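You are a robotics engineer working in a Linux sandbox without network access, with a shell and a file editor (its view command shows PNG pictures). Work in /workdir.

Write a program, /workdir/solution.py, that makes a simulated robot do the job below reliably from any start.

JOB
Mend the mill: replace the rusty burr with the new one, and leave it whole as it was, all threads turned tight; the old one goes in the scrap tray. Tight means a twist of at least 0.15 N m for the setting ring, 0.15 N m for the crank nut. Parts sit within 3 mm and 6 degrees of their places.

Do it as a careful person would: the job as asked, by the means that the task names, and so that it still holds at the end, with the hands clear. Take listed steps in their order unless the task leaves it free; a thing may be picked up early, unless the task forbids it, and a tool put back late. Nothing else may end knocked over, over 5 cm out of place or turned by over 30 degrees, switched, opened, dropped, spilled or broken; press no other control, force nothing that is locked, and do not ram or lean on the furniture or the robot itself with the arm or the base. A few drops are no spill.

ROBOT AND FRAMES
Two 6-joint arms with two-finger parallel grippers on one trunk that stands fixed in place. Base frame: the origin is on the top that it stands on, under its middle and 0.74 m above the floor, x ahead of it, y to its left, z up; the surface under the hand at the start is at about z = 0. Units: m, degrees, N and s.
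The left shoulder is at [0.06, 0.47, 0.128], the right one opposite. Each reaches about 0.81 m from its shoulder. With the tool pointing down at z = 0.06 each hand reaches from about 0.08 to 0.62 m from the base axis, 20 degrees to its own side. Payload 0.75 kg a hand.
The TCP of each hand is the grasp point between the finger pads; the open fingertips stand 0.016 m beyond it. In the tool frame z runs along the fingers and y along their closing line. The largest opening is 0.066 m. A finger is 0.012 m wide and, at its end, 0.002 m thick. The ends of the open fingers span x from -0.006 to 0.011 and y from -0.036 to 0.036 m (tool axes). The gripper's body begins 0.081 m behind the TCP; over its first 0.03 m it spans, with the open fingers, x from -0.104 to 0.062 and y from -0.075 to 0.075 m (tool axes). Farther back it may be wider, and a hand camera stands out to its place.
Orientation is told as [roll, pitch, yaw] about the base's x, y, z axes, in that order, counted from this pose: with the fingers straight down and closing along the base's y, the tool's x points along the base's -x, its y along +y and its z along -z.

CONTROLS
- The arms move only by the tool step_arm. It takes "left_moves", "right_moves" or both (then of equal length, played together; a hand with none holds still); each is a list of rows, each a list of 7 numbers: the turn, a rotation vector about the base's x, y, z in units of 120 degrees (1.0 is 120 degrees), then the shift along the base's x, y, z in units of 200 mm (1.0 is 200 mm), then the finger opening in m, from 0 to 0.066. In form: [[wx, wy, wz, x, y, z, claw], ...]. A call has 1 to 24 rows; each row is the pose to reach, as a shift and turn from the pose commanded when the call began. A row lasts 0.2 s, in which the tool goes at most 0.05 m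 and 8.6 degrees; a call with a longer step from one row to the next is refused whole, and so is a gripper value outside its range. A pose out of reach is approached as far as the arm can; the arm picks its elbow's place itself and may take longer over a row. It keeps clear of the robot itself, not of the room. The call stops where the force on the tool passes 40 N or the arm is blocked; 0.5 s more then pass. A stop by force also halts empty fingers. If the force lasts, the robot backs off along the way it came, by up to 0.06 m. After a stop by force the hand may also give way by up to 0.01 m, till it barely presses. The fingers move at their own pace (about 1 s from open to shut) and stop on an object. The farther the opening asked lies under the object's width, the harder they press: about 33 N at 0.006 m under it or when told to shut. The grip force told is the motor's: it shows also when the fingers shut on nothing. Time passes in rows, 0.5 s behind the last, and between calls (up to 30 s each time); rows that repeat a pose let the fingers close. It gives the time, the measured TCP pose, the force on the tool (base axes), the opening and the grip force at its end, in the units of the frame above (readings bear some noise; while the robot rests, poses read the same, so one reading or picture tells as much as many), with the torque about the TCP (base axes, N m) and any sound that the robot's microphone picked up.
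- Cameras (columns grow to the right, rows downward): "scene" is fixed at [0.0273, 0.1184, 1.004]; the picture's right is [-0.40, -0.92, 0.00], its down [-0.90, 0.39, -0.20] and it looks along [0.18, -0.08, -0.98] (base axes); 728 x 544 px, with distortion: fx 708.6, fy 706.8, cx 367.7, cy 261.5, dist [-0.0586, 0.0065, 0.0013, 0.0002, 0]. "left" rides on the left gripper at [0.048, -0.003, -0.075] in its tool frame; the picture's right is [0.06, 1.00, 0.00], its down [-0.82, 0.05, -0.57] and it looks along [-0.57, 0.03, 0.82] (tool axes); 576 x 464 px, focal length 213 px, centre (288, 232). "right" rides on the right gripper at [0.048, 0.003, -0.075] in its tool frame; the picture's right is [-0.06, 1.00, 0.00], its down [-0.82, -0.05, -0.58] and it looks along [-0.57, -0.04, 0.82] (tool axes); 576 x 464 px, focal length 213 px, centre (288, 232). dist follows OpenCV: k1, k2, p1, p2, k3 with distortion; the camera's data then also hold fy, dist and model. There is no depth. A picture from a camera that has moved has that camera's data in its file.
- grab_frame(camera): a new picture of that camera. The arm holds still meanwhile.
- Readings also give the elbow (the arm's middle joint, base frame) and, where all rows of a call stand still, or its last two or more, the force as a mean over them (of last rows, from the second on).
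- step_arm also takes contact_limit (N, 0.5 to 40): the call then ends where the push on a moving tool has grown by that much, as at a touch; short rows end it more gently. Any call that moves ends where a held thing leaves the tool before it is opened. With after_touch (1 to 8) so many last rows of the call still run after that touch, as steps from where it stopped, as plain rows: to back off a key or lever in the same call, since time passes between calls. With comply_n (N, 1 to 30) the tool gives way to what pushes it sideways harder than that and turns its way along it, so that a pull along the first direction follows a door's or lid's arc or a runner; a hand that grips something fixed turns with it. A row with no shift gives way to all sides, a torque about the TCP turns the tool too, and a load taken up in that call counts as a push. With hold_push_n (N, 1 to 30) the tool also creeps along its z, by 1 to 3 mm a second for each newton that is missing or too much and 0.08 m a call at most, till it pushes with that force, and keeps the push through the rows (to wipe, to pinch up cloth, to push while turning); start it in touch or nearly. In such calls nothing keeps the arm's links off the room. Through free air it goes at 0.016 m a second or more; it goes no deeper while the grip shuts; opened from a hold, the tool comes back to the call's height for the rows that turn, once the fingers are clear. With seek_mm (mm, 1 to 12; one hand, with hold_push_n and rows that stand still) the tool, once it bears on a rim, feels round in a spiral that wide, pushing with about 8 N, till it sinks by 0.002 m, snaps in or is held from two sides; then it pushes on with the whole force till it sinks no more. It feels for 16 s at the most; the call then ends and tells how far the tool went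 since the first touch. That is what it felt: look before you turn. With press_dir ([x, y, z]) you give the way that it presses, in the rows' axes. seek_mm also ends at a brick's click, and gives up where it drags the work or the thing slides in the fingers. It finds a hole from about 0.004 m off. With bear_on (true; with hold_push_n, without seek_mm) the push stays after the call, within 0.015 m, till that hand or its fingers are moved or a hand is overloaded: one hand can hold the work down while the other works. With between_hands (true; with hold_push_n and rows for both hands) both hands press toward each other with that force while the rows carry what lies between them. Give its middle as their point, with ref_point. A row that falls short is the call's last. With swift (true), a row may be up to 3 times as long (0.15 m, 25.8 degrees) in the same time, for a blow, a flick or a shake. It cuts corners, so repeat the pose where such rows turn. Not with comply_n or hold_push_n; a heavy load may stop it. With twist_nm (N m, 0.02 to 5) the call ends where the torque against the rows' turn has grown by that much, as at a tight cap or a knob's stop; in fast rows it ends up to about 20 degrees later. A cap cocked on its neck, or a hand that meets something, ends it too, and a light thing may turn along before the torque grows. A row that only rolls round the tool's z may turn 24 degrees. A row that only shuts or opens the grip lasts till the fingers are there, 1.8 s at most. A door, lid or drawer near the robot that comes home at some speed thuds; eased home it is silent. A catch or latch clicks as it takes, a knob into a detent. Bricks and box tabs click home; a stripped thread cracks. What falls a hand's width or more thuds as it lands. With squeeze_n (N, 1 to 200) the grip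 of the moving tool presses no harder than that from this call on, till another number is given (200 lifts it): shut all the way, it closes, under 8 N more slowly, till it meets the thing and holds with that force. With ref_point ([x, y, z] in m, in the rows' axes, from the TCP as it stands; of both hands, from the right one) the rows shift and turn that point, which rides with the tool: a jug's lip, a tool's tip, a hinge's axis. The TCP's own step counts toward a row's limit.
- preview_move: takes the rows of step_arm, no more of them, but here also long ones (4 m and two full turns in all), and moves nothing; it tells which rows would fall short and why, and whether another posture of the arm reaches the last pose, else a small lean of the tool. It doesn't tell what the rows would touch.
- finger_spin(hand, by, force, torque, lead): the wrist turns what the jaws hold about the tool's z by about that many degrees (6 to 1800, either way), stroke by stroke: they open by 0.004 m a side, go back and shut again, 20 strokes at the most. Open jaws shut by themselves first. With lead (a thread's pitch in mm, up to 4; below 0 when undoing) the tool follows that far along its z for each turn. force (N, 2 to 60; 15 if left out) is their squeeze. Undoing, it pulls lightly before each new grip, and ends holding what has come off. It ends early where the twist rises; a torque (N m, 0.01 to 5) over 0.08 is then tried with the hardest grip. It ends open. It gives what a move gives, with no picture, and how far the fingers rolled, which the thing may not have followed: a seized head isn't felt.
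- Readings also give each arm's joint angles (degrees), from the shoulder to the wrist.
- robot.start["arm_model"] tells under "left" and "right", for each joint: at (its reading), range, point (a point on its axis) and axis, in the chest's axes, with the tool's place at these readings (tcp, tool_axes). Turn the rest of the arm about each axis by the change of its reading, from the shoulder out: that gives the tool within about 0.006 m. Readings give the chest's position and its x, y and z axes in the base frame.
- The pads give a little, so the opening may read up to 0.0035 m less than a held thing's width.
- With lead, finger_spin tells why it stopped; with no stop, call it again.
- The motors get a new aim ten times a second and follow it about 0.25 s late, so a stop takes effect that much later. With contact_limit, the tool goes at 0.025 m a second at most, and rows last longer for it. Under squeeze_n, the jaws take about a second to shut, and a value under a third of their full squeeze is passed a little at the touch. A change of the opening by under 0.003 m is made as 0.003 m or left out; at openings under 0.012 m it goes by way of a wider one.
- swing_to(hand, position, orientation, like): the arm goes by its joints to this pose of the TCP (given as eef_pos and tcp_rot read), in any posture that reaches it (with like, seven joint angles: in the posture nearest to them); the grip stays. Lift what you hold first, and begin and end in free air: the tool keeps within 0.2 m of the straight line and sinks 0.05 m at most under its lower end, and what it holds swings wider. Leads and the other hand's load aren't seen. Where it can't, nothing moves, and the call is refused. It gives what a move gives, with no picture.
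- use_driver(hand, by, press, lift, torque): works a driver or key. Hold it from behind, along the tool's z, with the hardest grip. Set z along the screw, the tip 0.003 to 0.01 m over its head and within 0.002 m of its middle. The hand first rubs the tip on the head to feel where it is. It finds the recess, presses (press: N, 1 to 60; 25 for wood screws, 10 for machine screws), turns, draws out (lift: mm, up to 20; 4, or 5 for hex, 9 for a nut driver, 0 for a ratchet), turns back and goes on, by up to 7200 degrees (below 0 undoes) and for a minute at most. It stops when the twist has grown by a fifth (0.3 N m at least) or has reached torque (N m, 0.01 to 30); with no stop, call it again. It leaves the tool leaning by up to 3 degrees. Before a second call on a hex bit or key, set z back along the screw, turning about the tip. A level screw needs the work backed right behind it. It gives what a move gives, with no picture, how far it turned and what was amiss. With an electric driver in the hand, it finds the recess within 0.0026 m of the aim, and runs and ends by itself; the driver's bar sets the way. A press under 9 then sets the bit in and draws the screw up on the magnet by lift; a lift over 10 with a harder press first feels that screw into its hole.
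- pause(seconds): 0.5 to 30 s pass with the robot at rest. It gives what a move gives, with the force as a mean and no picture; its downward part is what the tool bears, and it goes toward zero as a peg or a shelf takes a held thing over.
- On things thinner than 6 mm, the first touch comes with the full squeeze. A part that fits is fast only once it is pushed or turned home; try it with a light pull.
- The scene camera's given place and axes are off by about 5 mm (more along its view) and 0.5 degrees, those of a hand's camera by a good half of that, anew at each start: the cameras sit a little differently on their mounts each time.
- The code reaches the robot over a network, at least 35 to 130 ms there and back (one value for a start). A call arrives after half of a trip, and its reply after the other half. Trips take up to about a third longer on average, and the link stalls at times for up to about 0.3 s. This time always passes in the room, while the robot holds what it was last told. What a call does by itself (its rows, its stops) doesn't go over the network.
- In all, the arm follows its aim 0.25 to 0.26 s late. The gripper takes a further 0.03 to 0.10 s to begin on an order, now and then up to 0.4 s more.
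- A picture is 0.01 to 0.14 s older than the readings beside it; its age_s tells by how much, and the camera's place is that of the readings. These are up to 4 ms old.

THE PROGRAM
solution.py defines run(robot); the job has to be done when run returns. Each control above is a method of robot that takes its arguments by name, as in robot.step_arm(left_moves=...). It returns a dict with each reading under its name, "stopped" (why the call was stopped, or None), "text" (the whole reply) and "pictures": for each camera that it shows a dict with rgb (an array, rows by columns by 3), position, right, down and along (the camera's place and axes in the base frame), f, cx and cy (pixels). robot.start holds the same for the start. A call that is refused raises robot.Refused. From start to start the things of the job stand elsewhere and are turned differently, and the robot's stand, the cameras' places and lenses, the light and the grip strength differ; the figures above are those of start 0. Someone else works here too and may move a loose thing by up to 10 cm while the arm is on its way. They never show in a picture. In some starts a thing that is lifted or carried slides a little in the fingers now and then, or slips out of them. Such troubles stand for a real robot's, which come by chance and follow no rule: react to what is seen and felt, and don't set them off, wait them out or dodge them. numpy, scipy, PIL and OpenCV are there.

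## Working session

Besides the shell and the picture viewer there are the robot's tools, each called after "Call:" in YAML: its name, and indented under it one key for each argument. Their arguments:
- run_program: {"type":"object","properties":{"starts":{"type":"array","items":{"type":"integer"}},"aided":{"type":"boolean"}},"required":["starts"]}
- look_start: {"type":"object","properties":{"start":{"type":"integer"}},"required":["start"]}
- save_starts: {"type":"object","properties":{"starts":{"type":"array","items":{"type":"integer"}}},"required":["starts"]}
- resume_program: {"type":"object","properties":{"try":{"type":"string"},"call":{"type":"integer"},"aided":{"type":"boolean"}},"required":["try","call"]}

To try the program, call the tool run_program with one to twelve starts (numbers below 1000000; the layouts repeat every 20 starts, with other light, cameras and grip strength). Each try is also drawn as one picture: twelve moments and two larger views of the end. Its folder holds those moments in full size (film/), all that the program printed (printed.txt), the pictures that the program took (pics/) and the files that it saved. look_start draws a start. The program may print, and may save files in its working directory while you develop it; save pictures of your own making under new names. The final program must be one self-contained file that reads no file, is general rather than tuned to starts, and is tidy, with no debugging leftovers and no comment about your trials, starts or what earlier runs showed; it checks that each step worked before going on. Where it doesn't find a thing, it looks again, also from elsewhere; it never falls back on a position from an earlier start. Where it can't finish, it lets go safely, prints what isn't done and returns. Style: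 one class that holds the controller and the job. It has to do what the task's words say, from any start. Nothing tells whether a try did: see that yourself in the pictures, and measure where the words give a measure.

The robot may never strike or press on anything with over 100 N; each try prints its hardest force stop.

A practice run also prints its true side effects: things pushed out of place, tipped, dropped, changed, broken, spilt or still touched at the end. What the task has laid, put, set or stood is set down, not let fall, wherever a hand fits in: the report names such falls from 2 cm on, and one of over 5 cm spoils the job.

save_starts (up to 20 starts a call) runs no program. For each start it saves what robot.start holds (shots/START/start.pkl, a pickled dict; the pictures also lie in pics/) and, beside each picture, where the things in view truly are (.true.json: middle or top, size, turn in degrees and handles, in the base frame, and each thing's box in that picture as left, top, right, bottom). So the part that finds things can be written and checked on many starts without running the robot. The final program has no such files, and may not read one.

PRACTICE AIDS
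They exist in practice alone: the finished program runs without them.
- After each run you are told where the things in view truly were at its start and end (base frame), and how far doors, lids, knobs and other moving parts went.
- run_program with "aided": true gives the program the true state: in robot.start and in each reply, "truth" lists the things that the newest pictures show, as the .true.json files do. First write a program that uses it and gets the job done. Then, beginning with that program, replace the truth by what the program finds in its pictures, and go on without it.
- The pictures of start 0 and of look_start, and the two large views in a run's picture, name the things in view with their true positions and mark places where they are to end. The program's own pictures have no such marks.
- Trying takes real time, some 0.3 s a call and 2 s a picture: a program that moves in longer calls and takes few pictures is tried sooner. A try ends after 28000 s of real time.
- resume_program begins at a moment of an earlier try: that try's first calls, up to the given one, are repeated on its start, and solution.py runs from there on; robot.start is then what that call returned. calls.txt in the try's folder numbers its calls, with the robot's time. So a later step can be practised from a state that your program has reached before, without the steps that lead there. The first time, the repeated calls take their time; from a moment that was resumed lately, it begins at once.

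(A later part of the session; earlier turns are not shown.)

```bash
cd /workdir; sed -n 1,420p src/p5_job.py
```

```text
    # ---- room for the hand

    def is_over(self, name, point, margin=0.0):
        """Whether a point lies over the board or the tray, or within a margin of it."""
        pose = self.tray if name == 'tray' else self.place(name)
        return (np.abs(np.linalg.solve(pose, np.r_[point[:2], 0, 1])[:2]) < HALF_SIZE[name] + margin).all()

    def grounded(self, pose):
        """An upright pose on whatever lies under a pose: the board, the tray's floor or the table."""
        point = pose[:2, 3]
        height = BOARD_TOP if self.is_over('board', point) else TRAY_FLOOR if self.is_over('tray', point) else 0.0
        return frame(*point, height, heading(pose))

    @staticmethod
    def posts_of(name, pose):
        """The upright posts (x, y, radius, top) that stand for a thing."""
        posts = np.reshape(POSTS[name], (-1, 4)) * MM
        return np.insert(apply(pose, posts[:, [0, 1, 3]]), 2, posts[:, 2], axis=1)

    def obstacles(self, without=None):
        """The posts of the robot's trunk and of everything that stands around."""
        things = {**self.standing, **{name: self.place(name) for name in PLACE_VALUES},
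                  **{name: self.seat(name) for name in self.mounted}}
        things.pop(without, None)
        return np.vstack([TRUNK] + [self.posts_of(name, pose) for name, pose in things.items()])

    @staticmethod
    def apart(posts, others):
        """The least gap between two sets of posts."""
        return (np.linalg.norm(posts[:, None, :2] - others[:, :2], axis=2) - posts[:, 2:3] - others[:, 2]).min()

    @staticmethod
    def room(pose, opening, posts):
        """The least sideways gap between the hand at a pose and the posts."""
        x, y, z = apply(np.linalg.inv(pose), np.c_[posts[:, :2], np.minimum(posts[:, 3], pose[2, 3] + 0.12)]).T
        up = FINGERTIP - z
        body = up > 0.085
        beyond = np.maximum(np.where(body, -0.104, -0.006 - 0.2 * up) - x, x - np.where(body, 0.062, 0.011 + 0.2 * up))
        beside = np.abs(y) - np.where(body, 0.075, opening / 2 + 0.003 + 0.5 * up)
        return (np.hypot(beyond.clip(0), beside.clip(0)) - posts[:, 2])[up > -0.005].min(initial=1.0)

    def free_spot(self, hand, name, posts):
        """The pose on the board that leaves the held part and the hand the most room among the posts."""
        best = -1.0, None
        for x in np.arange(-0.08, 0.081, 0.01):
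            for y in np.arange(-0.06, 0.061, 0.01):
                place = self.place('board') @ frame(x, y, BOARD_TOP)
                if not 0.2 < self.distance(hand, place) < 0.5 or np.linalg.norm((place - self.mill())[:2, 3]) < 0.18:
                    continue
                for roll in np.arange(-120, 121, 30) * DEG:
                    pose = frame(*place[:3, 3], self.bearing(hand, place) + roll)
                    own = self.posts_of(name, pose)
                    if all(self.is_over('board', post, -0.025) for post in own):
                        space = min(self.apart(own, posts), 0.03,
                                    self.room(self.tool_for(hand, pose), WIDTH[name] + 0.016, posts))
                        best = max(best, (space + 0.04 * np.hypot(x, y) - 0.002 * abs(roll), pose),
                                   key=lambda result: result[0])
        if best[0] < 0.004:
            raise RuntimeError(f'the board has no room for the {name}')
        return best[1]

    # ---- finding things

    def views_around(self):
        """Views of the table, first by the scene camera and then by the hands from more and more places."""
        for hand in SIDE:
            self.park(hand)
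        yield self.look('scene')
        for hand in ('right', 'left'):
            for x, y in ((0.28, 0.26), (0.28, 0.08), (0.16, 0.2)):
                self.travel(hand, self.pointing_down((x, -SIDE[hand] * y, 0.26), 0.0))
                yield self.look(hand)
            self.park(hand)

    def spot_all(self):
        """The poses of the mill, the board and the tray."""
        found = {}
        for view in self.views_around():
            for name in sorted({'mill', 'board', 'tray'} - set(found)):
                pose = self.spot(view, name)
                if pose is not None:
                    found[name] = pose
            if len(found) == 3:
                return found
        raise RuntimeError('the mill, the board or the tray is not to be seen')

    def survey(self):
        """Find the mill, the board and the tray, calibrate the right arm, and find the new burr."""
        self.tray = None
        found = self.spot_all()
        self.park('left')
        self.park('right')
        self.backdrop = self.look('scene')['image']
        for name in PLACE_VALUES:
            self.set_place(name, found[name])
        self.spread[30:, 30:] += np.tile(np.diag([0.01, 0.01, 0.0]) ** 2, (2, 2))
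        self.calibrate('right')
        shift = np.mean([self.place(name)[:3, 3] - found[name][:3, 3] for name in PLACE_VALUES], axis=0)
        self.scene_shift = self.scene_shift + shift
        self.tray = frame(*shift) @ found['tray']
        self.search_for('right', 'new burr', self.place('board'), 0.24)

    def survey_again(self):
        """Note where the mill, the board and the tray stand now, in case they have been moved."""
        found = self.spot_all()
        self.park('left')
        self.tray = found['tray']
        for name in PLACE_VALUES:
            change = gap(self.place(name), found[name])
            if np.hypot(*change[:2]) > 0.008 or abs(np.sin(change[5])) > 3 * DEG:
                self.set_place(name, found[name])

    def search_for(self, hand, name, around, span):
        """Search round a pose for a part, from one view after another, till a close look confirms it."""
        taken = self.obstacles(name)
        for view in self.views_around():
            found = self.search(view, name, frame(*around[:2, 3], BOARD_TOP), span)
            places = [pose for score, pose in found if score > 0.18]
            if view['camera'] == 'scene':
                places += sorted(self.changes(view), key=lambda pose: np.linalg.norm((pose - around)[:2, 3]))
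            for pose in places:
                post = np.array([[*pose[:2, 3], 0.01, 0.0]])
                if self.apart(post, taken) > -0.006 and self.can_visit(hand, pose):
                    self.note(name, view, pose, 0)
                    self.park('left' if hand == 'right' else 'right')
                    if self.inspect(hand, name, self.grounded(pose)):
                        return
                    taken = np.vstack([taken, post])
        raise RuntimeError(f'the {name} is not to be seen')

    def locate(self, hand, name):
        """Measure the pose of a loose part; if it has gone from its place, search for it."""
        if not self.inspect(hand, name, self.standing[name]):
            self.survey_again()
            self.search_for(hand, name, self.standing[name], 0.2)

    def inspect(self, hand, name, guess):
        """Look at a loose part from two sides and note its pose, standing or fallen; tells whether it was there."""
        place, from_mill = self.grounded(guess), np.linalg.norm((guess - self.mill())[:2, 3])
        if from_mill < 0.065:
            return False
        self.fingers(hand, OPEN)
        yaw, _ = self.approach(hand, name, place)
        aside = yaw - np.copysign(150 * DEG, wrap(yaw - self.bearing(hand, place)))
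        height = 0.11 if from_mill > 0.17 else 0.21
        self.travel(hand, self.reachable(hand, self.pointing_down((*place[:2, 3], height), aside)))
        views = [self.look(hand)]
        self.track(views[0], 'board', 2 * MM, DEG)
        score, guess = self.search(views[0], name, place, 0.025)[0]
        self.note('inspect ' + name, views[0], guess, score)
        guess = self.grounded(guess) if score > 0.12 else place
        yaw, _ = self.approach(hand, name, guess)
        way = [self.reachable(hand, self.pointing_down((*guess[:2, 3], z), yaw)) for z in (height, 0.12, 0.08)]
        lowest = [way[0]] + [pose for pose in way[1:] if self.room(pose, OPEN, self.obstacles(name)) > 0.004]
        self.move(hand, way[0], lowest[-1], rest=1)
        views.append(self.look(hand))
        self.track(views[1], 'board')
        self.place_camera(views[0])
        pose, quality = self.measure(views, name, guess)
        merit = self.merit(views, SHAPES[name], pose, quality)
        other_merit, other = self.fit_fallen(views, name, place)
        self.note('inspected ' + name, views[1], pose, quality, views=views, merit=merit, fallen=other_merit, tilt=tilt_of(other) / DEG)
        if other_merit > max(0.18, 1.1 * merit):
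            self.standing[name] = other
        elif score > 0.12 and quality > 0.35:
            self.standing[name] = pose
        else:
            return False
        return True

    def measure(self, views, name, guess):
        """A standing part's pose from close views, and how well it fits. It may lean on an edge or a peg."""
        results = []
        for leans, stance in enumerate([np.eye(4)] + TILTS):
            start = self.scan(views[-1], SHAPES[name], guess @ stance, 0.012)[0][1]
            spread = self.about(GRASP[name] / 2, [2 * MM, 2 * MM, (4 if leans else 1.5) * MM,
                                                  *[(5 if leans else 1) * DEG] * 2, 3 * DEG])
            pose, quality, _ = self.fit(views, SHAPES[name], start, spread, (6, 4, 3, 2, 1.5))
            results.append((pose, quality - 0.1) if leans else (frame(*pose[:3, 3], heading(pose)), quality))
            if results[0][1] > 0.6:
                break
        return max(results, key=lambda result: result[1])

    @staticmethod
    def about(height, spreads):
        """The covariance of a part's pose, from the spreads of its shift and its turn about a point of its axis."""
        lever = np.eye(6)
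        lever[0, 4], lever[1, 3] = -height, height
        return lever @ np.diag(spreads) ** 2 @ lever.T

    # ---- holding things

    def tool_for(self, hand, pose):
        """The tool pose that puts the held part at a pose."""
        return self.reachable(hand, pose @ np.linalg.inv(self.held[hand][1]), pose[:3, 3])

    def held_pose(self, hand):
        """Where the held part is now."""
        return self.tool(hand) @ self.held[hand][1]

    def yaw_at(self, hand, name, mill):
        """The way that the hand faces when it handles a part at the mill."""
        return heading(mill) if name == 'crank' else self.bearing(hand, mill)

    def lean_for(self, hand, name, mill):
        """The lean with which a part has to be held, so that the arm can lift it over the shaft's tip."""
        point, yaw = (*mill[:2, 3], SHAFT_TOP + 0.010 + GRASP[name]), self.yaw_at(hand, name, mill)
        for lean in np.arange(0, 25) * DEG * np.sign(np.cos(yaw - self.bearing(hand, mill))):
            if self.stretch(hand, self.pointing_down(point, yaw, lean)) <= REACH:
                break
        return lean

    def grasp(self, name, pose, yaw, lean):
        """The tool pose that grips a part with the hand turned to a yaw; the fingertips stay clear of the ground."""
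        height = max(GRASP[name], FINGERTIP + (0.0025 if pose[2, 3] < 0.03 else 0.0))
        return pose @ self.pointing_down((0, 0, height), yaw - heading(pose), lean)

    def approach(self, hand, name, pose):
        """The yaw and lean with which the hand best takes a standing part."""
        lean = 0.0 if name == 'rusty burr' else self.lean_for(hand, name, self.mill())
        if name == 'crank':
            return heading(pose), lean
        bearing, posts = self.bearing(hand, pose), self.obstacles(name)
        rolls = np.arange(-135, 136, 15) * DEG
        room = [self.room(self.grasp(name, pose, bearing + roll, lean), WIDTH[name] + 0.018, posts) for roll in rolls]
        return bearing + rolls[np.argmax(np.minimum(room, 0.02) - 0.001 * np.abs(rolls))], lean

    def grips(self, hand, name):
        """Whether the fingers stand as far apart as a part is wide."""
        return abs(self.reading[hand + '_width'] - WIDTH[name]) < 0.0035

    def shut_on(self, hand, name, squeeze):
        """Shut the fingers and check that the part is between them."""
        self.fingers(hand, 0.0, squeeze_n=squeeze)
        if not self.grips(hand, name):
            raise RuntimeError(f'the {name} is not between the fingers')

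    def take_hold(self, hand, name, pose):
        """Note that the fingers have a part that was at a pose; the pads have centred it."""
        upright = self.tool(hand) @ FINGERS_DOWN
        if name != 'crank':
            pose = pose @ frame(yaw=heading(upright) - heading(pose))
        self.held[hand] = name, FINGERS_DOWN @ twist(gap(upright, pose) * (1, 0, 1, 0, 1, 1))
        self.standing.pop(name, None)
        if name in self.mounted:
            self.mounted.remove(name)

    def check_hold(self, hand, view):
        """Measure how the held part sits in the fingers, where it may have slid or tilted."""
        name, in_hand = self.held[hand]
        if not self.grips(hand, name):
            raise RuntimeError(f'the {name} has slipped out of the fingers')
        guess, pivot = view['tool'] @ in_hand, frame(z=GRASP[name] - 0.008)
        spread = self.about(pivot[2, 3], [1.0 * MM, 0.2 * MM, 0.7 * MM, 0.3 * DEG, 0.7 * DEG, 2 * DEG])
        pose, quality, _ = self.fit([view], SHAPES[name], guess, spread)
        for x, z, tilt in SLIDES:
            slid = guess @ pivot @ twist([x * MM, 0, z * MM, 0, tilt * DEG, 0]) @ np.linalg.inv(pivot)
            other, other_quality, _ = self.fit([view], SHAPES[name], slid, 4 * spread)
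            if other_quality - 0.15 > quality:
                pose, quality = other, other_quality - 0.15
        self.note('held ' + name, view, pose, quality, change=gap(guess, pose))
        if quality > 0.35:
            self.held[hand] = name, np.linalg.solve(view['tool'], pose)

    def release(self, hand, name):
        """Ease the arm where it is and open the fingers a little round a part."""
        self.aim[hand] = self.motors(hand)
        self.ease(hand)
        self.fingers(hand, WIDTH[name] + 0.016)

    def let_go(self, hand):
        """Leave the held part where it is and draw the fingers up."""
        name, _ = self.held[hand]
        self.held[hand] = None
        self.release(hand, name)
        self.rise(hand, self.tool(hand)[2, 3] + 0.04)

    def slide(self, hand, place, end, pace=0.006, lag=0.006):
        """Move the held part up or down over a place till its foot is at a height or bears on something.

        Returns the foot's height.
        """
        foot = self.held_pose(hand)[2, 3]
        heights = np.linspace(foot, end, 2 + int(abs(end - foot) / pace))[1:]
        forces = []
        for height in heights:
            self.move(hand, self.tool_for(hand, frame(z=height - place[2, 3]) @ place), pace=pace * 1.5)
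            foot = self.held_pose(hand)[2, 3]
            forces.append(self.reading[hand + '_contact_force'][2])
            self.note('slide', None, self.held_pose(hand), 0, goal=height, hand=hand)
            if foot - height > lag and end < heights[0] or forces[-1] - max(forces[0], 0.0) > 10:
                break
        return foot

    def pick_up(self, hand, name):
        """Take a part that stands where it was last measured, held so that it can go onto the shaft."""
        pose = self.standing[name]
        grasp = self.grasp(name, pose, *self.approach(hand, name, pose))
        if self.room(grasp, WIDTH[name] + 0.018, self.posts_of('mill', self.mill())) < -0.003:
            raise RuntimeError(f'the {name} stands too close to the mill')
        above = grasp @ frame(z=-0.02)
        self.fingers(hand, WIDTH[name] + 0.018)
        self.move(hand, above)
        self.settle(hand, above, 1 * MM)
        self.move(hand, *self.line(above, grasp), pace=0.005)
        self.settle(hand, grasp)
        self.shut_on(hand, name, SQUEEZE[name])
        self.take_hold(hand, name, pose)
        self.rise(hand, 0.115)
        self.check_hold(hand, self.look(hand))

    def over_free_spot(self, hand, name):
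        """Bring the held part over a bare spot of the board; returns its pose there."""
        posts = self.obstacles()
        for _ in range(5):
            pose = self.free_spot(hand, name, posts)
            self.travel(hand, self.tool_for(hand, frame(z=0.065) @ pose))
            on_board = np.linalg.solve(self.place('board'), pose)
            view = self.watch(hand, 'board')
            self.check_hold(hand, view)
            pose = self.place('board') @ on_board
            if self.is_bare(view, self.posts_of(name, pose)):
                return pose
            posts = np.vstack([posts, self.posts_of(name, pose)])
        raise RuntimeError(f'the board has no bare spot for the {name}')

    def over_tray(self, hand):
        """Bring the held part over the middle of the tray; returns its pose there."""
        self.travel(hand, self.tool_for(hand, frame(*self.tray[:2, 3], 0.07, self.bearing(hand, self.tray))))
        view = self.look(hand)
        self.check_hold(hand, view)
        spread = np.diag([0.008, 0.008, 0.003, DEG, DEG, 2 * DEG]) ** 2
        tray, quality, _ = self.match(self.past_load(view), SHAPES['tray'], self.tray, spread)
        self.note('tray', view, tray, quality)
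        if quality < 0.35:
            raise RuntimeError('the tray is not where it was')
        return frame(*tray[:2, 3], TRAY_FLOOR, self.bearing(hand, tray))

    def put_down(self, hand, name):
        """Stand the held part on the board, or the rusty burr in the tray."""
        pose = self.over_tray(hand) if name == 'rusty burr' else self.over_free_spot(hand, name)
        self.move(hand, *self.line(self.tool(hand), self.tool_for(hand, frame(z=0.011) @ pose)), pace=0.012)
        if all(self.slide(hand, pose, pose[2, 3] - 0.008, 0.002, lag) > pose[2, 3] + 0.007 for lag in (0.003, 0.006)):
            raise RuntimeError(f'something lies under the {name}')
        self.note('down ' + name, None, self.held_pose(hand), 0)
        self.standing[name] = self.grounded(self.held_pose(hand))
        self.let_go(hand)

    # ---- parts that have fallen over

    def slanted_grips(self, hand, name, pose, margin):
        """The ways to grip a fallen part with room to spare, as (tool pose, turn toward upright that it allows).

        The fingers point toward the part's foot at a slant; the last ways are straight down and allow no turn.
        """
        handle = apply(pose, KNOB if name == 'crank' else np.array([0, 0, GRASP[name] - 0.008]))
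        ground, posts = self.grounded(frame(*handle))[2, 3], self.obstacles(name)
        lying = tilt_of(pose) < np.pi - FALLEN
        yaws = [np.arctan2(-pose[1, 2], -pose[0, 2])] if lying else np.arange(12) * 30 * DEG
        ways = [] if name == 'rusty burr' else [(yaw, min(tilt_of(pose), MOST_TURN)) for yaw in yaws]
        for yaw, turn in ways + [(yaw + back, 0.0) for yaw in yaws for back in (0.0, np.pi)]:
            grasp = self.pointing_down(handle, yaw, FORWARD_SHARE * turn) @ frame(*-PADS)
            grasp[2, 3] += max(0.0, ground + 0.0025 - apply(grasp, FINGER[:4])[:, 2].min())
            if self.room(grasp, WIDTH[name] + 0.022, posts) > margin and self.is_easy(hand, grasp):
                yield grasp, turn

    def landing(self, name, in_hand, place, lean):
        """The tool pose at which a part that it holds, or else a fingertip, comes down on a place."""
        pose = place @ self.pointing_down((0, 0, 0), 0.0, lean)
        lowest = apply(pose, np.vstack([apply(in_hand, self.corners(name)), FINGER[:4]]))[:, 2].min()
        return frame(z=place[2, 3] - lowest) @ pose

    def turning_spot(self, hand, name, in_hand, lean):
        """The tool pose that sets a part on the board at a lean, with the most room, and ready for its next grip."""
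        posts, spots = self.obstacles(name), []
        for point in apply(self.place('board'), level_grid(10, 7, 1) * 8):
            for yaw in np.arange(12) * 30 * DEG:
                tool = self.landing(name, in_hand, frame(*point, yaw), lean)
                own = self.posts_of(name, tool @ in_hand)
                if all(self.is_over('board', post, -0.025) for post in own):
                    spots.append((min(self.apart(own, posts), self.room(tool, WIDTH[name] + 0.022, posts)), tool))
        for room, tool in sorted(spots, key=lambda spot: -spot[0]):
            pose = tool @ in_hand
            if room > 0.004 and self.is_easy(hand, tool) and (
                    tilt_of(pose) < FALLEN or any(turn for _, turn in self.slanted_grips(hand, name, pose, 0.01))):
                return tool
        raise RuntimeError(f'the board has no room to turn the {name}')

    def slant_to(self, hand, pose):
        """Go to a slanted pose: over its place with the fingers down, then slant, and sink to just above it."""
        upright = self.pointing_down((*pose[:2, 3], 0.12), np.arctan2(-pose[0, 1], pose[1, 1]))
        if np.linalg.norm((pose - self.mill())[:2, 3]) < 0.16:
            upright[2, 3] = TRAVEL
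        self.travel(hand, self.reachable(hand, upright))
        high, low = (self.reachable(hand, frame(z=rise) @ pose) for rise in (upright[2, 3] - pose[2, 3], 0.015))
        self.move(hand, *self.line(self.tool(hand), high), *self.line(high, low)[::-2][::-1])
        self.settle(hand, low, 1 * MM)

    def turn_over(self, hand, name):
        """Set a fallen part on the board up to a quarter turn nearer upright, or the rusty burr in the tray.

        Where the hand has no room to slant, the part is only moved to where there is.
        """
        grasp, turn = next(self.slanted_grips(hand, name, self.standing[name], 0.001), (None, 0.0))
        if grasp is None:
            raise RuntimeError(f'the hand has no room to grip the fallen {name}')
        in_hand = np.linalg.solve(grasp, self.standing[name])
        if name == 'rusty burr':
            end = self.landing(name, in_hand, frame(*self.tray[:2, 3], TRAY_FLOOR, self.bearing(hand, self.tray)), 0.0)
        else:
            end = self.turning_spot(hand, name, in_hand, (FORWARD_SHARE - 1) * turn)
        self.note('turn over', None, self.standing[name], 0, turn=turn / DEG, grasp=np.degrees(self.motors_for(hand, grasp)), end=np.degrees(self.motors_for(hand, end)))
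        self.fingers(hand, WIDTH[name] + 0.022)
        self.slant_to(hand, grasp)
        self.move(hand, *self.line(self.tool(hand), grasp), pace=0.005)
        self.settle(hand, grasp, 1 * MM)
        self.fingers(hand, 0.0, squeeze_n=SQUEEZE[name])
        self.note('gripped', None, None, 0, hand=hand)
        if self.reading[hand + '_width'] < 0.008:
```

```bash
cd /workdir; sed -n 420,812p src/p5_job.py
```

```text
        if self.reading[hand + '_width'] < 0.008:
            raise RuntimeError(f'the fallen {name} is not between the fingers')
        self.slant_to(hand, end)
        self.move(hand, *self.line(self.tool(hand), end), pace=0.004)
        self.settle(hand, end, 1 * MM)
        self.note('landed', None, end @ in_hand, 0, hand=hand)
        self.standing[name] = end @ in_hand
        self.release(hand, name)
        self.rise(hand, 0.12)

    def stand_up(self, hand, name):
        """Find a loose part and see to it that it stands upright."""
        for _ in range(6):
            self.locate(hand, name)
            if tilt_of(self.standing[name]) < FALLEN:
                return
            self.turn_over(hand, name)
        raise RuntimeError(f'the {name} does not stand')

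    # ---- the shaft

    def on_shaft(self, hand, height):
        """The held part's pose with its foot on the shaft's axis at a height."""
        name, _ = self.held[hand]
        return frame(*self.mill()[:2, 3], height, heading(self.seat(name) if name == 'crank' else self.held_pose(hand)))

    def hover(self, hand, name, turn=0.0):
        """Go over the mill with the fingers open, ready for a part, and look at it; returns the view."""
        self.fingers(hand, OPEN)
        pose = self.pointing_down((*self.mill()[:2, 3], 0.205), self.yaw_at(hand, name, self.mill()) + turn)
        self.travel(hand, self.reachable(hand, pose))
        return self.watch(hand)

    def check_seat(self, hand, name):
        """See that the topmost part sits in the mill, from more sides if need be; if it does not, it counts as lost."""
        for turn in np.array([0, 50, -50]) * DEG:
            if self.sits(self.hover(hand, name, turn), name):
                return
        self.mounted.remove(name)
        self.standing[name] = self.mill()
        raise RuntimeError(f'the {name} does not sit in the mill')

    def look_at_crank(self, hand):
        """Measure how far the crank on the mill is turned from its place; returns its pose."""
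        view = self.behind(self.hover(hand, 'crank'), [('nut', self.seat('nut'))] if 'nut' in self.mounted else [])
        place = self.mill() @ frame(z=SEAT['crank'])
        guess = self.scan(view, SHAPES['crank'], place, 1 * MM, np.arange(-75, 76) * DEG)[0][1]
        spread = np.diag([0.5 * MM, 0.5 * MM, 1 * MM, 1 * DEG, 4 * DEG, 2 * DEG]) ** 2
        pose, quality, _ = self.fit([view], SHAPES['crank'], frame(*place[:3, 3], heading(guess)), spread)
        self.note('crank', view, pose, quality)
        if quality < 0.3:
            raise RuntimeError('the crank does not show on the mill')
        self.crank_turn = wrap(heading(pose) - heading(self.mill()))
        return pose

    def set_crank(self, hand):
        """Bring the loose crank to its lead by closing the fingers on its knob, till they all but touch it."""
        self.look_at_crank(hand)
        for _ in range(9):
            if abs(CRANK_LEAD - self.crank_turn) < 1.5 * DEG:
                return
            self.crank_turn += np.clip(CRANK_LEAD - self.crank_turn, -10 * DEG, 10 * DEG)
            above, pose = (self.reachable(hand, self.seat('crank') @ self.pointing_down(KNOB + (0, 0, z), 0.0))
                           for z in (0.035, 0.008))
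            self.move(hand, above, pose, pace=0.02)
            self.settle(hand, pose, 0.7 * MM)
            self.fingers(hand, 0.025)
            self.fingers(hand, OPEN)
            self.move(hand, above)
            self.look_at_crank(hand)

    def grip_in_mill(self, hand, name, lean):
        """Grip a part where it sits in the mill, leaning by so much; returns the part's pose."""
        if name == 'crank':
            on_mill = np.linalg.solve(self.look_at_crank(hand), self.mill())
        else:
            self.hover(hand, name)
            on_mill = np.linalg.solve(self.seat(name), self.mill())
        yaw = self.yaw_at(hand, name, self.seat(name))
        self.fingers(hand, WIDTH[name] + 0.016)
        grasp = self.grasp(name, self.seat(name), yaw, lean)
        above = self.reachable(hand, frame(z=0.192 - grasp[2, 3]) @ grasp)
        self.move(hand, above)
        self.settle(hand, above, 1 * MM)
        self.move(hand, *self.line(above, grasp), pace=0.012)
        self.watch(hand)
        self.settle(hand, self.grasp(name, self.seat(name), yaw, lean))
        self.shut_on(hand, name, SQUEEZE[name])
        return self.mill() @ np.linalg.inv(on_mill)

    def lift_off(self, hand):
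        """Draw the held part up off the shaft."""
        name, _ = self.held[hand]
        place = self.on_shaft(hand, SHAFT_TOP + (0.016 if name == 'crank' else 0.010))
        self.slide(hand, place, place[2, 3], pace=0.008)
        self.settle(hand, self.tool_for(hand, place), 1.5 * MM)
        self.check_hold(hand, self.watch(hand))

    def slip_on(self, hand, name):
        """Put the held part over the shaft's tip and down to its seat, or to the start of its thread."""
        if name in THREAD:
            self.unscrewed[name] = THREAD[name]
        if name == 'crank':
            self.crank_turn = 0.0
        rest = self.seat(name)[2, 3]
        place = frame(*self.mill()[:2, 3], SHAFT_TOP + 0.018, self.yaw_at(hand, name, self.mill()))
        self.travel(hand, self.tool_for(hand, place))
        for offset in np.array([(0, 0), (1.5, 0), (-1.5, 0), (0, 1.5), (0, -1.5), (3, 0), (-3, 0)]) * MM:
            self.check_hold(hand, self.watch(hand))
            place = self.on_shaft(hand, SHAFT_TOP + 0.005) @ frame(*offset)
            self.move(hand, self.tool_for(hand, place))
            self.settle(hand, self.tool_for(hand, place))
            if self.slide(hand, place, rest - 0.004) < min(rest + 0.004, SHAFT_TOP - 0.0035):
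                self.mounted.append(name)
                self.let_go(hand)
                return
            self.slide(hand, place, SHAFT_TOP + 0.010)
        raise RuntimeError(f'the {name} does not go onto the shaft')

    # ---- threads

    def wrist_roll(self, hand):
        """How far the hand is turned anticlockwise from the middle of its range."""
        return -SIDE[hand] * self.aim[hand][5]

    def torque(self, hand):
        """The twist that the tool feels, anticlockwise seen from above."""
        return self.reading[hand + '_torque'][2]

    def grip_thread(self, hand, name, roll, squeeze):
        """Take a new grip on the nut or the ring with the wrist at a roll; returns the grip's height on the part.

        A grip off the wrist's axis would drag the mill round, so it is taken again. It centres best with
        the fingers closing across the arm, the way that the arm yields most easily.
        """
        height = self.seat(name)[2, 3] + GRASP[name]

        def grasp(higher=0.0, turn=roll):
            yaw = self.bearing(hand, self.mill()) + turn
            return self.reachable(hand, self.pointing_down((*self.mill()[:2, 3], height + higher), yaw))

        for _ in range(4):
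            self.release(hand, name)
            self.move(hand, *self.line(self.tool(hand), grasp(0.002, self.wrist_roll(hand))), pace=0.012)
            self.roll(hand, roll - self.wrist_roll(hand))
            self.renew(hand)
            self.watch(hand)
            self.settle(hand, grasp())
            self.aim[hand] = self.motors(hand)
            self.shut_on(hand, name, squeeze)
            back, _, down = apply(np.linalg.solve(grasp(), self.tool(hand)), PADS) - PADS
            self.note('grip', None, None, 0, hand=hand, goal=height, back=back * 1e3, down=down * 1e3)
            if -0.0018 < back < 0.0012 and -0.003 < down < 0.004:
                break
        self.aim[hand] = self.motors(hand)
        return self.tool(hand)[2, 3] - self.seat(name)[2, 3]

    def turn_thread(self, hand, name, angle):
        """Turn the gripped nut or ring, anticlockwise seen from above, and keep count."""
        self.roll(hand, angle)
        self.unscrewed[name] += angle
        self.note('turn', None, None, 0, hand=hand, turned=self.unscrewed[name])

    def shift_aim(self, hand, height):
        """Let the arm aim a little higher or lower; against something firm, it pushes about 1 N a millimetre."""
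        self.aim[hand] = self.solve(hand, frame(z=height) @ self.chain(hand, self.aim[hand])[0], self.aim[hand])

    def run_along(self, hand, name, angle, height):
        """Turn the loose nut or ring a little, with the hand aiming at a height over its foot.

        The arm first yields to where the part has led it, or a grip off the axis would walk the mill round.
        Tells whether the pads are still on the shaft's axis.
        """
        self.aim[hand] = np.r_[self.motors(hand)[:5], self.aim[hand][5]]
        self.shift_aim(hand, self.seat(name)[2, 3] + height - self.tool(hand)[2, 3])
        self.turn_thread(hand, name, angle)
        return np.linalg.norm(apply(self.tool(hand), PADS)[:2] - self.mill()[:2, 3]) < 0.004

    def draw_back(self, hand, name):
        """Open the fingers round the nut or the ring and draw them up."""
        self.release(hand, name)
        self.rise(hand, 0.205)

    def comes_free(self, hand, name, grip_height):
        """Try whether the unscrewed part lifts off; if the mill comes along, set it back."""
        self.shut_on(hand, name, SQUEEZE[name])
        level = self.tool(hand)[2, 3]
        for _ in range(5):
            self.shift_aim(hand, 0.003)
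            self.ease(hand)
            if self.tool(hand)[2, 3] - level > 0.003:
                break
        view = self.behind(self.look(hand), [(name, self.seat(name))])
        spread = np.diag([1 * MM, 1 * MM, 3 * MM, 2 * DEG, 2 * DEG, 2 * DEG]) ** 2
        mill, quality, _ = self.fit([view], SHAPES['mill'], self.mill(), spread, (6, 4, 3, 2, 1.5))
        self.note('lifted mill', view, mill, quality, hand=hand, goal=level)
        if self.tool(hand)[2, 3] - level > 0.003 and mill[2, 3] < 0.002:
            self.take_hold(hand, name, frame(*self.mill()[:2, 3], self.tool(hand)[2, 3] - grip_height))
            return True
        self.move(hand, frame(z=level - self.tool(hand)[2, 3] - 0.002) @ self.tool(hand), rest=1)
        return False

    def unscrew(self, hand, name):
        """Break the nut or the ring loose with the hardest grip, then undo it stroke by stroke till it comes off."""
        self.hover(hand, name)
        if self.unscrewed[name] < 45 * DEG:
            self.grip_thread(hand, name, -20 * DEG, 200)
            self.shift_aim(hand, -0.008)
            for _ in range(3):
                self.turn_thread(hand, name, 15 * DEG)
        for _ in range(14):
            goal = max(THREAD[name] + 90 * DEG, self.unscrewed[name] + 50 * DEG)
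            grip_height = self.grip_thread(hand, name, -ROLL_LIMIT, LIGHT_SQUEEZE)
            while (step := min(ROLL_LIMIT - self.wrist_roll(hand), goal - self.unscrewed[name], ROLL_STEP)) > DEG:
                if not self.run_along(hand, name, step, grip_height - 0.002):
                    break
            if self.unscrewed[name] > THREAD[name] + 30 * DEG and self.comes_free(hand, name, grip_height):
                return
        raise RuntimeError(f'the {name} does not come off its thread')

    def screw_down(self, hand, name, short=-np.inf):
        """Run the nut or the ring down its thread till it seats, or till it is so far short of its seat.

        The hand bears down to start the thread and to seat it; in between, that would only slide the light grip.
        """
        self.hover(hand, name)
        for _ in range(14):
            if self.unscrewed[name] < short + DEG:
                return
            starting, seating = self.unscrewed[name] > THREAD[name] - np.pi, self.unscrewed[name] < 2 * np.pi
            grip_height = self.grip_thread(hand, name, ROLL_LIMIT, SQUEEZE[name] if seating else LIGHT_SQUEEZE)
            height = grip_height - (0.005 if seating or starting else 0.002)
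            while self.wrist_roll(hand) > 5 * DEG - ROLL_LIMIT and self.unscrewed[name] > short + DEG:
                step = np.clip(self.unscrewed[name] - 100 * DEG, 10 * DEG, ROLL_STEP)
                centred = self.run_along(hand, name, -min(step, self.wrist_roll(hand) + ROLL_LIMIT),
                                         max(height, GRASP[name] - 0.005))
                if self.torque(hand) > 0.14 and self.unscrewed[name] < np.pi:
                    self.unscrewed[name] = 0.0
                    return
                if not centred:
                    break
        raise RuntimeError(f'the {name} does not seat')

    def tighten(self, hand, name):
        """Turn the seated nut or ring tight, bearing down so that the mill stays put.

        The twist that is read holds up to 0.06 N m of the arm's friction. A weak grip slips at a lower twist.
        """
        self.grip_thread(hand, name, 15 * DEG, 200)
        self.shift_aim(hand, -0.012)
        felt = []
        for _ in range(20):
            self.turn_thread(hand, name, -6 * DEG)
            felt.append(self.torque(hand))
            if len(felt) > 1 and np.mean(felt[-2:]) > 0.29 or len(felt) > 9 and np.mean(felt[-5:]) > 0.22:
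                self.unscrewed[name] = 0.0
                print(f'The {name} is tight, at a twist of {max(felt):.2f} N m as felt.')
                return
        raise RuntimeError(f'the {name} does not get tight')

    # ---- the job

    def take_off(self, name):
        """Take a part off the mill and stand it on the board."""
        hand = 'right'
        if name in THREAD and name in self.mounted:
            self.unscrew(hand, name)
        elif name in self.mounted:
            self.take_hold(hand, name, self.grip_in_mill(hand, name, self.lean_for(hand, name, self.mill())))
        elif not self.held[hand]:
            self.stand_up(hand, name)
            return
        if self.is_at_shaft(hand):
            self.lift_off(hand)
        self.put_down(hand, name)
        score, _ = self.search(self.look(hand), name, self.standing[name], 0.012)[0]
        self.note('there ' + name, None, None, 0, score=score)
        if score < 0.12:
            self.stand_up(hand, name)

    def is_at_shaft(self, hand):
        """Whether the held part is round the shaft or right above it."""
        return np.linalg.norm((self.held_pose(hand) - self.mill())[:2, 3]) < 0.008

    def scrap(self):
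        """Lift the rusty burr out of the mill with the left hand and stand it in the tray."""
        hand, name = 'left', 'rusty burr'
        self.park('right')
        if name in self.mounted:
            self.calibrate(hand)
            self.take_hold(hand, name, self.grip_in_mill(hand, name, self.lean_for(hand, name, self.mill())))
            self.lift_off(hand)
        elif not self.held[hand] and not self.is_scrapped():
            self.locate(hand, name)
            (self.pick_up if tilt_of(self.standing[name]) < FALLEN else self.turn_over)(hand, name)
        if self.held[hand]:
            self.put_down(hand, name)
        self.park(hand)
        if not self.is_scrapped():
            raise RuntimeError('the rusty burr does not show in the tray')

    def put_on(self, name):
        """Fetch a part and put it on the shaft; one that is still held from a failed try is gripped anew."""
        hand = 'right'
        if self.held[hand]:
            self.put_down(hand, name)
        if name not in self.mounted:
            self.stand_up(hand, name)
            self.pick_up(hand, name)
            self.slip_on(hand, name)
        self.check_seat(hand, name)

    def screw_tight(self, name):
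        """Screw the ring or the nut down and tight. The crank is set straight just before the nut clamps it."""
        hand = 'right'
        if name == 'nut' and self.unscrewed[name] > 0:
            self.screw_down(hand, name, 40 * DEG)
            self.draw_back(hand, name)
            self.set_crank(hand)
        self.screw_down(hand, name)
        self.tighten(hand, name)
        self.draw_back(hand, name)

    def finish(self):
        """Look the mill over and take the hands away."""
        self.look_at_crank('right')
        self.park('right')
        if abs(self.crank_turn) > 6 * DEG:
            raise RuntimeError('the crank is askew')

    def steps(self):
        """The job, step by step: what is to be done, and the call that does it."""
        steps = [('find the things', self.survey)]
        steps += [(f'take off the {name}', self.take_off, name) for name in ('nut', 'crank', 'ring', 'spring')]
        steps.append(('scrap the rusty burr', self.scrap))
        for name in ('new burr', 'spring', 'ring', 'crank', 'nut'):
            steps.append((f'put on the {name}', self.put_on, name))
            if name in THREAD:
                steps.append((f'screw the {name} tight', self.screw_tight, name))
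        return steps + [('leave the crank straight', self.finish)]

    def recover(self):
        """After a mishap: note what has slipped from the fingers, draw the hands up and look round again."""
        for hand in SIDE:
            if self.held[hand] and not self.grips(hand, self.held[hand][0]):
                name = self.held[hand][0]
                if self.is_at_shaft(hand):
                    self.mounted.append(name)
                else:
                    self.standing[name] = self.grounded(self.held_pose(hand))
                self.held[hand] = None
            self.aim[hand] = self.motors(hand)
            if not self.held[hand] and self.opening[hand] == 0:
                self.fingers(hand, self.reading[hand + '_width'] + 0.016)
            self.rise(hand, TRAVEL)
        if self.tray is not None:
            self.survey_again()

    def attempt(self, action, *arguments):
        """Do a step, with more tries after a mishap; tells whether it got done."""
        for tries in range(5):
            try:
                if tries:
                    self.recover()
                action(*arguments)
                return True
            except (RuntimeError, ValueError, LookupError, cv2.error, self.robot.Refused) as trouble:
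                print(f'Trouble: {trouble}')
        return False

    def give_up(self):
        """Set down what is held and take the hands away."""
        self.recover()
        for hand in SIDE:
            if self.held[hand]:
                self.put_down(hand, self.held[hand][0])
            self.park(hand)

    def mend(self):
        """Do the job, or say what is left of it."""
        steps = self.steps()
        while steps and self.attempt(*steps[0][1:]):
            steps.pop(0)
        if steps:
            self.attempt(self.give_up)
            print('Not done:', ', '.join(step[0] for step in steps))
        else:
            print('The mill is mended.')


def run(robot):
    """Mend the mill."""
    MillMender(robot).mend()
```

```bash
cd /workdir; cat dev/devtail.py; echo ------; cat dev/t3.py; echo ------; cat dev/t1.py; echo -----; cat dev/mk.sh; echo -----; cat dev/f0.py; echo ----; cat dev/f3.py; ls runs | tail -30
```

```text
# ======== development wrapper
import sys, pickle, glob, traceback, time
np.set_printoptions(precision=1, suppress=True, linewidth=250, sign=' ', floatmode='fixed')
TN = {'new burr': 'new burr', 'rusty burr': 'rusty burr', 'spring': 'mill spring', 'ring': 'setting ring', 'crank': 'mill crank',
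      'nut': 'crank nut', 'mill': 'spice mill box', 'board': 'mill parts board', 'tray': 'scrap tray'}
U = np.array([1e3] * 3 + [1 / DEG] * 3)


class Tap:
    def __init__(s, robot, n=0):
        s.r, s.n, s.truth, s.start, s.pics = robot, n, None, robot.start, 0

    def __getattr__(s, name):
        if name == 'Refused': return s.r.Refused

        def f(**k):
            s.n += 1
            r = getattr(s.r, name)(**k)
            if name == 'grab_frame':
                t = r.get('truth'); s.truth = t['things'] if isinstance(t, dict) else t; s.pics += 1
            elif r.get('stopped') or 'sound' in r or any('reach' in x or 'heard' in x for x in r):
                print('   !!', s.n, name, r.get('stopped'), [x for x in r['text'].split('\n') if not x.startswith(('t:', 'left', 'right_', 'chest'))])
            return r
        return f


def true_of(truth, name):
    for x in truth or []:
        if x['name'] == TN.get(name) and 'centre' in x:
            T = frame(*x['centre'][:2], x['foot_top_z'][0], x['yaw'] * DEG)
            return (T @ frame(-.042) if name == 'crank' else T), x['tilt']
    return None, None


class Dev(MillMender):
    notes = []

    def P(s, *a):
        print(f"{s.robot.n:4d} {s.reading['t']:6.1f}", *a)

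    trace = []

    def call(s, name, **k):
        r = MillMender.call(s, name, **k)
        s.pending = name
        return r

    def drive(s, hand, targets, pace=0.035, rest=0, **options):
        try: MillMender.drive(s, hand, targets, pace, rest, **options)
        finally:
            r = s.reading
            s.trace.append(dict(n=s.robot.n, t=r['t'], hand=hand, cmd=s.command[hand].copy(), q=s.motors(hand), F=r[hand + '_contact_force'], T=r[hand + '_torque'],
                                open=s.opening[hand], w=r[hand + '_width'], who=[f.name for f in traceback.extract_stack()[-5:-1]], text=r['text'], keys=list(r)))

    def look(s, camera):
        v = MillMender.look(s, camera); v['truth'] = s.robot.truth; v['call'] = s.robot.n; v['pic'] = s.robot.pics
        return v

    def note(s, tag, view, pose, q, **k):
        out = f'{tag}'
        if view is not None:
            out += f" {view['camera'][0]} q{q:.2f}"
            lite = lambda v: {a: b for a, b in v.items() if a not in ('image', 'fields')}
            s.notes.append(dict(tag=tag, view=lite(view), pose=pose, q=q, views=[lite(v) for v in k.pop('views', [])], cal=s.calibration.copy()))
        if pose is not None:
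            out += f' at {pose[:3, 3] * 1e3} y{heading(pose) / DEG:.1f} t{np.arccos(min(1, pose[2, 2])) / DEG:.1f}'
            name = next((n for n in TN if tag.endswith(n)), None)
            if view is not None and name:
                T, tilt = true_of(view['truth'], name)
                if T is not None:
                    e = (pose[:3, 3] - T[:3, 3]) * 1e3
                    M = true_of(view['truth'], 'mill')[0]
                    if name != 'mill' and M is not None and s.calibration[30]: s.gauge = (s.mill()[:3, 3] - M[:3, 3]) * 1e3
                    out += f' err {e}' + (f' ey{wrap(heading(pose) - heading(T)) / DEG:.1f}' if name in ('mill', 'crank', 'board') else f" rel {e - getattr(s, 'gauge', 0)}") + f' T{tilt}'
        if 'hand' in k:
            h = k.pop('hand'); t = s.tool(h); r = s.reading
            out += f" tool-mill {(t[:3, 3] - s.mill()[:3, 3]) * 1e3} roll {s.wrist_roll(h) / DEG:.0f} F {r[h + '_contact_force']} Tz {r[h + '_torque'][2]} w {r[h + '_width']} g {r[h + '_grip_force']}"
            if tag == 'slide': out += f' off {(pose[:2, 3] - s.mill()[:2, 3]) * 1e3}'
        for a, b in k.items():
            out += f' {a} ' + (f'{b * U}' if a == 'change' else f'{b / DEG:.1f}' if a == 'turned' else f'{b * 1e3:.1f}' if a == 'goal' else f'{np.round(b, 2).tolist()}')
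        s.P(out)

    def settle(s, hand, pose, tolerance=0.5 * MM):
        n = s.robot.n; e0 = (s.tool(hand)[:3, 3] - pose[:3, 3]) * 1e3
        MillMender.settle(s, hand, pose, tolerance)
        s.P('settle', s.robot.n - n, e0, '->', (s.tool(hand)[:3, 3] - pose[:3, 3]) * 1e3, 'rot %.1f' % (np.abs(gap(s.tool(hand), pose)[3:]).max() / DEG))

    def calibrate(s, hand):
        MillMender.calibrate(s, hand); v = s.calibration[ARM_VALUES[hand]]
        s.P('cal', np.round(v[:9] / DEG, 2).tolist(), v[9:12] * 1e3, np.round(v[12:] / DEG, 2).tolist(), 'mill', s.calibration[30:] * ([1e3, 1e3, 1 / DEG] * 2))

    def recover(s):
        s.P('RECOVER'); print('recover at call', s.robot.n, file=sys.stderr); MillMender.recover(s)

    def checkpoint(s, index):
        s.drive('right', [s.command['right']])
        state = {k: v for k, v in s.__dict__.items() if k != 'robot'}; state['reading'] = None
        pickle.dump((index, s.robot.n, state), open(f"ck_{s.reading['t']:.1f}_{s.reading['right_eef_pos'][0]:.4f}.pkl", 'wb'))
        pickle.dump(s.notes, open('notes.pkl', 'wb'))


def dev(robot, upto=99, cls=Dev):
    sys.stdout = open('log.txt', 'w', buffering=1)
    first = 0
    if 'arm_model' in robot.start and robot.start['t'] < 0.5:
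        m = cls(Tap(robot))
    else:
        key = lambda f: abs(float(f.split('_')[-2]) - robot.start['t']) + 1e3 * abs(float(f.split('_')[-1][:-4]) - robot.start['right_eef_pos'][0])
        f = min(glob.glob('/workdir/runs/*/ck_*.pkl'), key=key); print('resume', f, robot.start['t'], robot.start['right_eef_pos'], key(f))
        first, n, state = pickle.load(open(f, 'rb'))
        m = cls.__new__(cls); m.__dict__.update(state); m.robot = Tap(robot, n); m.reading = robot.start
    try:
        for index, (what, action, *arguments) in enumerate(m.steps()):
            if first <= index < upto:
                m.P('=====', index, what)
                if not m.attempt(action, *arguments):
                    m.attempt(m.give_up); raise RuntimeError('gave up')
                m.checkpoint(index + 1)
                m.P('CHECKPOINT after', index)
    except Exception:
        traceback.print_exc(file=sys.stdout); print('FAILED', file=sys.stderr)
        try: m.look('scene'); m.look('right')
        except Exception: pass
    pickle.dump(m.notes, open('notes.pkl', 'wb')); pickle.dump(m.trace, open('trace.pkl', 'wb'))
    return m
------


def run(robot):
    m = dev(robot, 5)
    rng = np.random.default_rng(int(robot.start['right_eef_pos'][0] * 1e5) % 1000)
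    hand = 'right'
    m.park(hand); m.note('backdrop', m.look('scene'), None, 0)
    for name in ('nut', 'spring', 'new burr', 'ring', 'crank'):
        try:
            m.pick_up(hand, name)
            posts = m.obstacles()
            for _ in range(300):
                p = m.place('board')[:2, 3] + rng.uniform(-0.13, 0.13, 2) + (-0.02, 0.02)
                own = np.array([[*p, 0.01, 0]])
                if m.apart(own, posts[posts[:, 3] > 0.02]) > 0.06 and 0.25 < m.distance(hand, frame(*p)) < 0.45 and p[0] < m.place('board')[0, 3] + 0.05: break
            natural = rng.random() < 0.45
            yaw = m.bearing(hand, frame(*p)) + rng.uniform(-1.5, 1.5)
            z = rng.uniform(0.12, 0.22) if natural else 0.075
            m.travel(hand, m.pointing_down((*p, 0.22 if natural else 0.13), yaw))
            goal = m.pointing_down((*p, z), yaw, 0 if natural else rng.uniform(40, 55) * DEG)
            if name == 'crank' and not natural: goal = frame(*p, 0.09, yaw) @ twist([0, 0, 0, rng.choice([-45, 45]) * DEG, 0, 0]) @ FINGERS_DOWN
            m.move(hand, m.reachable(hand, goal), rest=1)
            m.held[hand] = None; m.fingers(hand, OPEN); m.call('pause', seconds=3)
            m.move(hand, m.reachable(hand, m.pointing_down((*p, 0.2), yaw)))
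            m.park(hand); v = m.look('scene')
            t = next((x for x in v['truth'] if x['name'] == TN[name]), None)
            m.P('DROP', name, 'natural' if natural else 'tilted', 'z %.2f' % z, np.round(p, 3).tolist(), t)
            m.note('drop ' + name, v, None, 0)
            if t is None or t['centre'][2] < -0.01: continue
            c = frame(*t['centre'][:2]); b = m.bearing(hand, c) + rng.uniform(-0.7, 0.7)
            high = np.linalg.norm((c - m.mill())[:2, 3]) < 0.17
            views = []
            for zz, y in ((0.21 if high else 0.11, b - np.copysign(150 * DEG, b - m.bearing(hand, c))), (0.08 if np.linalg.norm((c - m.mill())[:2, 3]) > 0.11 else 0.2, b)):
                m.travel(hand, m.reachable(hand, m.pointing_down((*c[:2, 3], zz), y))); m.drive(hand, [m.command[hand]])
                views.append(m.look(hand)); m.track(views[-1], 'board', 2 * MM, DEG)
            m.place_camera(views[0])
            m.note('close ' + name, views[1], None, 0, views=views)
            m.standing[name] = m.grounded(c) @ frame(-0.042 * (name == 'crank'))
        except Exception:
            traceback.print_exc(file=sys.stdout)
            m.held[hand] = None; m.fingers(hand, OPEN); m.rise(hand, TRAVEL)
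    pickle.dump(m.notes, open('notes.pkl', 'wb'))
------


def run(robot):
    dev(robot)
-----
#!/bin/bash
# mk.sh [devfile]: build solution.py from the parts, optionally with a dev tail
cd /workdir; cat src/p1_head.py src/p2_arm.py src/p3_vision.py src/p4_find.py src/p5_job.py > dev/core.py
cp dev/core.py solution.py
if [ -n "$1" ]; then cat dev/devtail.py "$1" >> solution.py; fi
python3 -m py_compile solution.py && wc -l solution.py
-----
import sys, pickle, glob, cv2, numpy as np
sys.path.insert(0,'/workdir/dev')
from core import *
TN = {'new burr': 'new burr', 'rusty burr': 'rusty burr', 'spring': 'mill spring', 'ring': 'setting ring', 'crank': 'mill crank',
      'nut': 'crank nut', 'mill': 'spice mill box', 'board': 'mill parts board', 'tray': 'scrap tray'}
def pics(d):
    fs=sorted(glob.glob(d+'/pics/*.png'), key=lambda f:int(f.split('/')[-1].split('_')[0]))
    return [f for f in fs if not f.split('/')[-1].startswith('000')]
def full(d,v,P):
    f=P[v['pic']-1]; assert v['camera'] in f,(f,v['camera'])
    return {**v,'image':cv2.imread(f)[:,:,::-1].astype(np.float32),'fields':{},'file':f}
def cases(run, prefix='close '):
    for d in sorted(glob.glob(f'/workdir/runs/{run}_*')):
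        N=pickle.load(open(d+'/notes.pkl','rb')); P=pics(d)
        for n in N:
            if n['tag'].startswith(prefix):
                name=n['tag'][len(prefix):]
                views=[full(d,v,P) for v in (n['views'] or [n['view']])]
                t=next((x for v in views[::-1] for x in v['truth'] if x['name']==TN.get(name)),None)
                yield d,name,views,t,n
M=MillMender.__new__(MillMender)
----
exec(open('/workdir/dev/f0.py').read())
# classification on recorded inspections, and on empty places
rng=np.random.default_rng(0)
M.note=lambda *a,**k:None
for run,prefix in ((sys.argv[1],sys.argv[2]+' '),):
  for d,name,views,t,n in cases(run,prefix):
    if t is None or len(views)<2: continue
    M.calibration=n['cal']; M.tray=frame(9,9)
    c=frame(*(np.array(t['centre'][:2])+rng.normal(0,0.004,2)),0,t['yaw']*DEG)
    place=M.grounded(c@frame(-0.042*(name=='crank' and t['tilt']<30)))
    def judge(place):
        s,g=M.search(views[0],name,place,0.025)[0]
        pose,q=M.measure(views,name,M.grounded(g) if s>0.12 else place); m=M.merit(views,SHAPES[name],pose,q)
        om,o=M.fit_fallen(views,name,place)
        return ('F%3.0f'%(tilt_of(o)/DEG) if om>max(.18,1.1*m) else 'up  ' if s>.12 and q>.35 else 'none'),f's{s:.2f} q{q:.2f} m{m:.2f} fallen {om:.2f} ratio {om/max(m,1e-3):.2f} y{np.arctan2(o[1,2],o[0,2])/DEG%180:.0f}'
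    a=judge(place); out=f"{name:9s}".replace(' b','_b')+f" T{t['tilt']:03d} {d[-3:]} {a[0]} {a[1]}"
    if len(sys.argv)>3:
        others=np.array([x['centre'][:2] for x in views[1]['truth'] if 'centre' in x and 'board' not in x['name']])
        for _ in range(50):
            w=rng.uniform(0,7); e=frame(*(c[:2,3]+rng.uniform(.05,.08)*np.array([np.cos(w),np.sin(w)])),0,w)
            if np.linalg.norm(others-e[:2,3],axis=1).min()>(0.06 if name!='crank' else .07): break
        b=judge(M.grounded(e)); out+=f' || empty {b[0]} {b[1]}'
    print(out)
046_start122
046_start124
046_start130
046_start138
046_start170
046_start197
047_start200
047_start201
047_start202
047_start203
047_start204
047_start205
047_start206
047_start207
047_start208
047_start209
047_start210
047_start211
048_start100
048_start101
048_start103
048_start104
048_start106
048_start108
048_start109
048_start110
048_start111
048_start113
048_start115
048_start119
```

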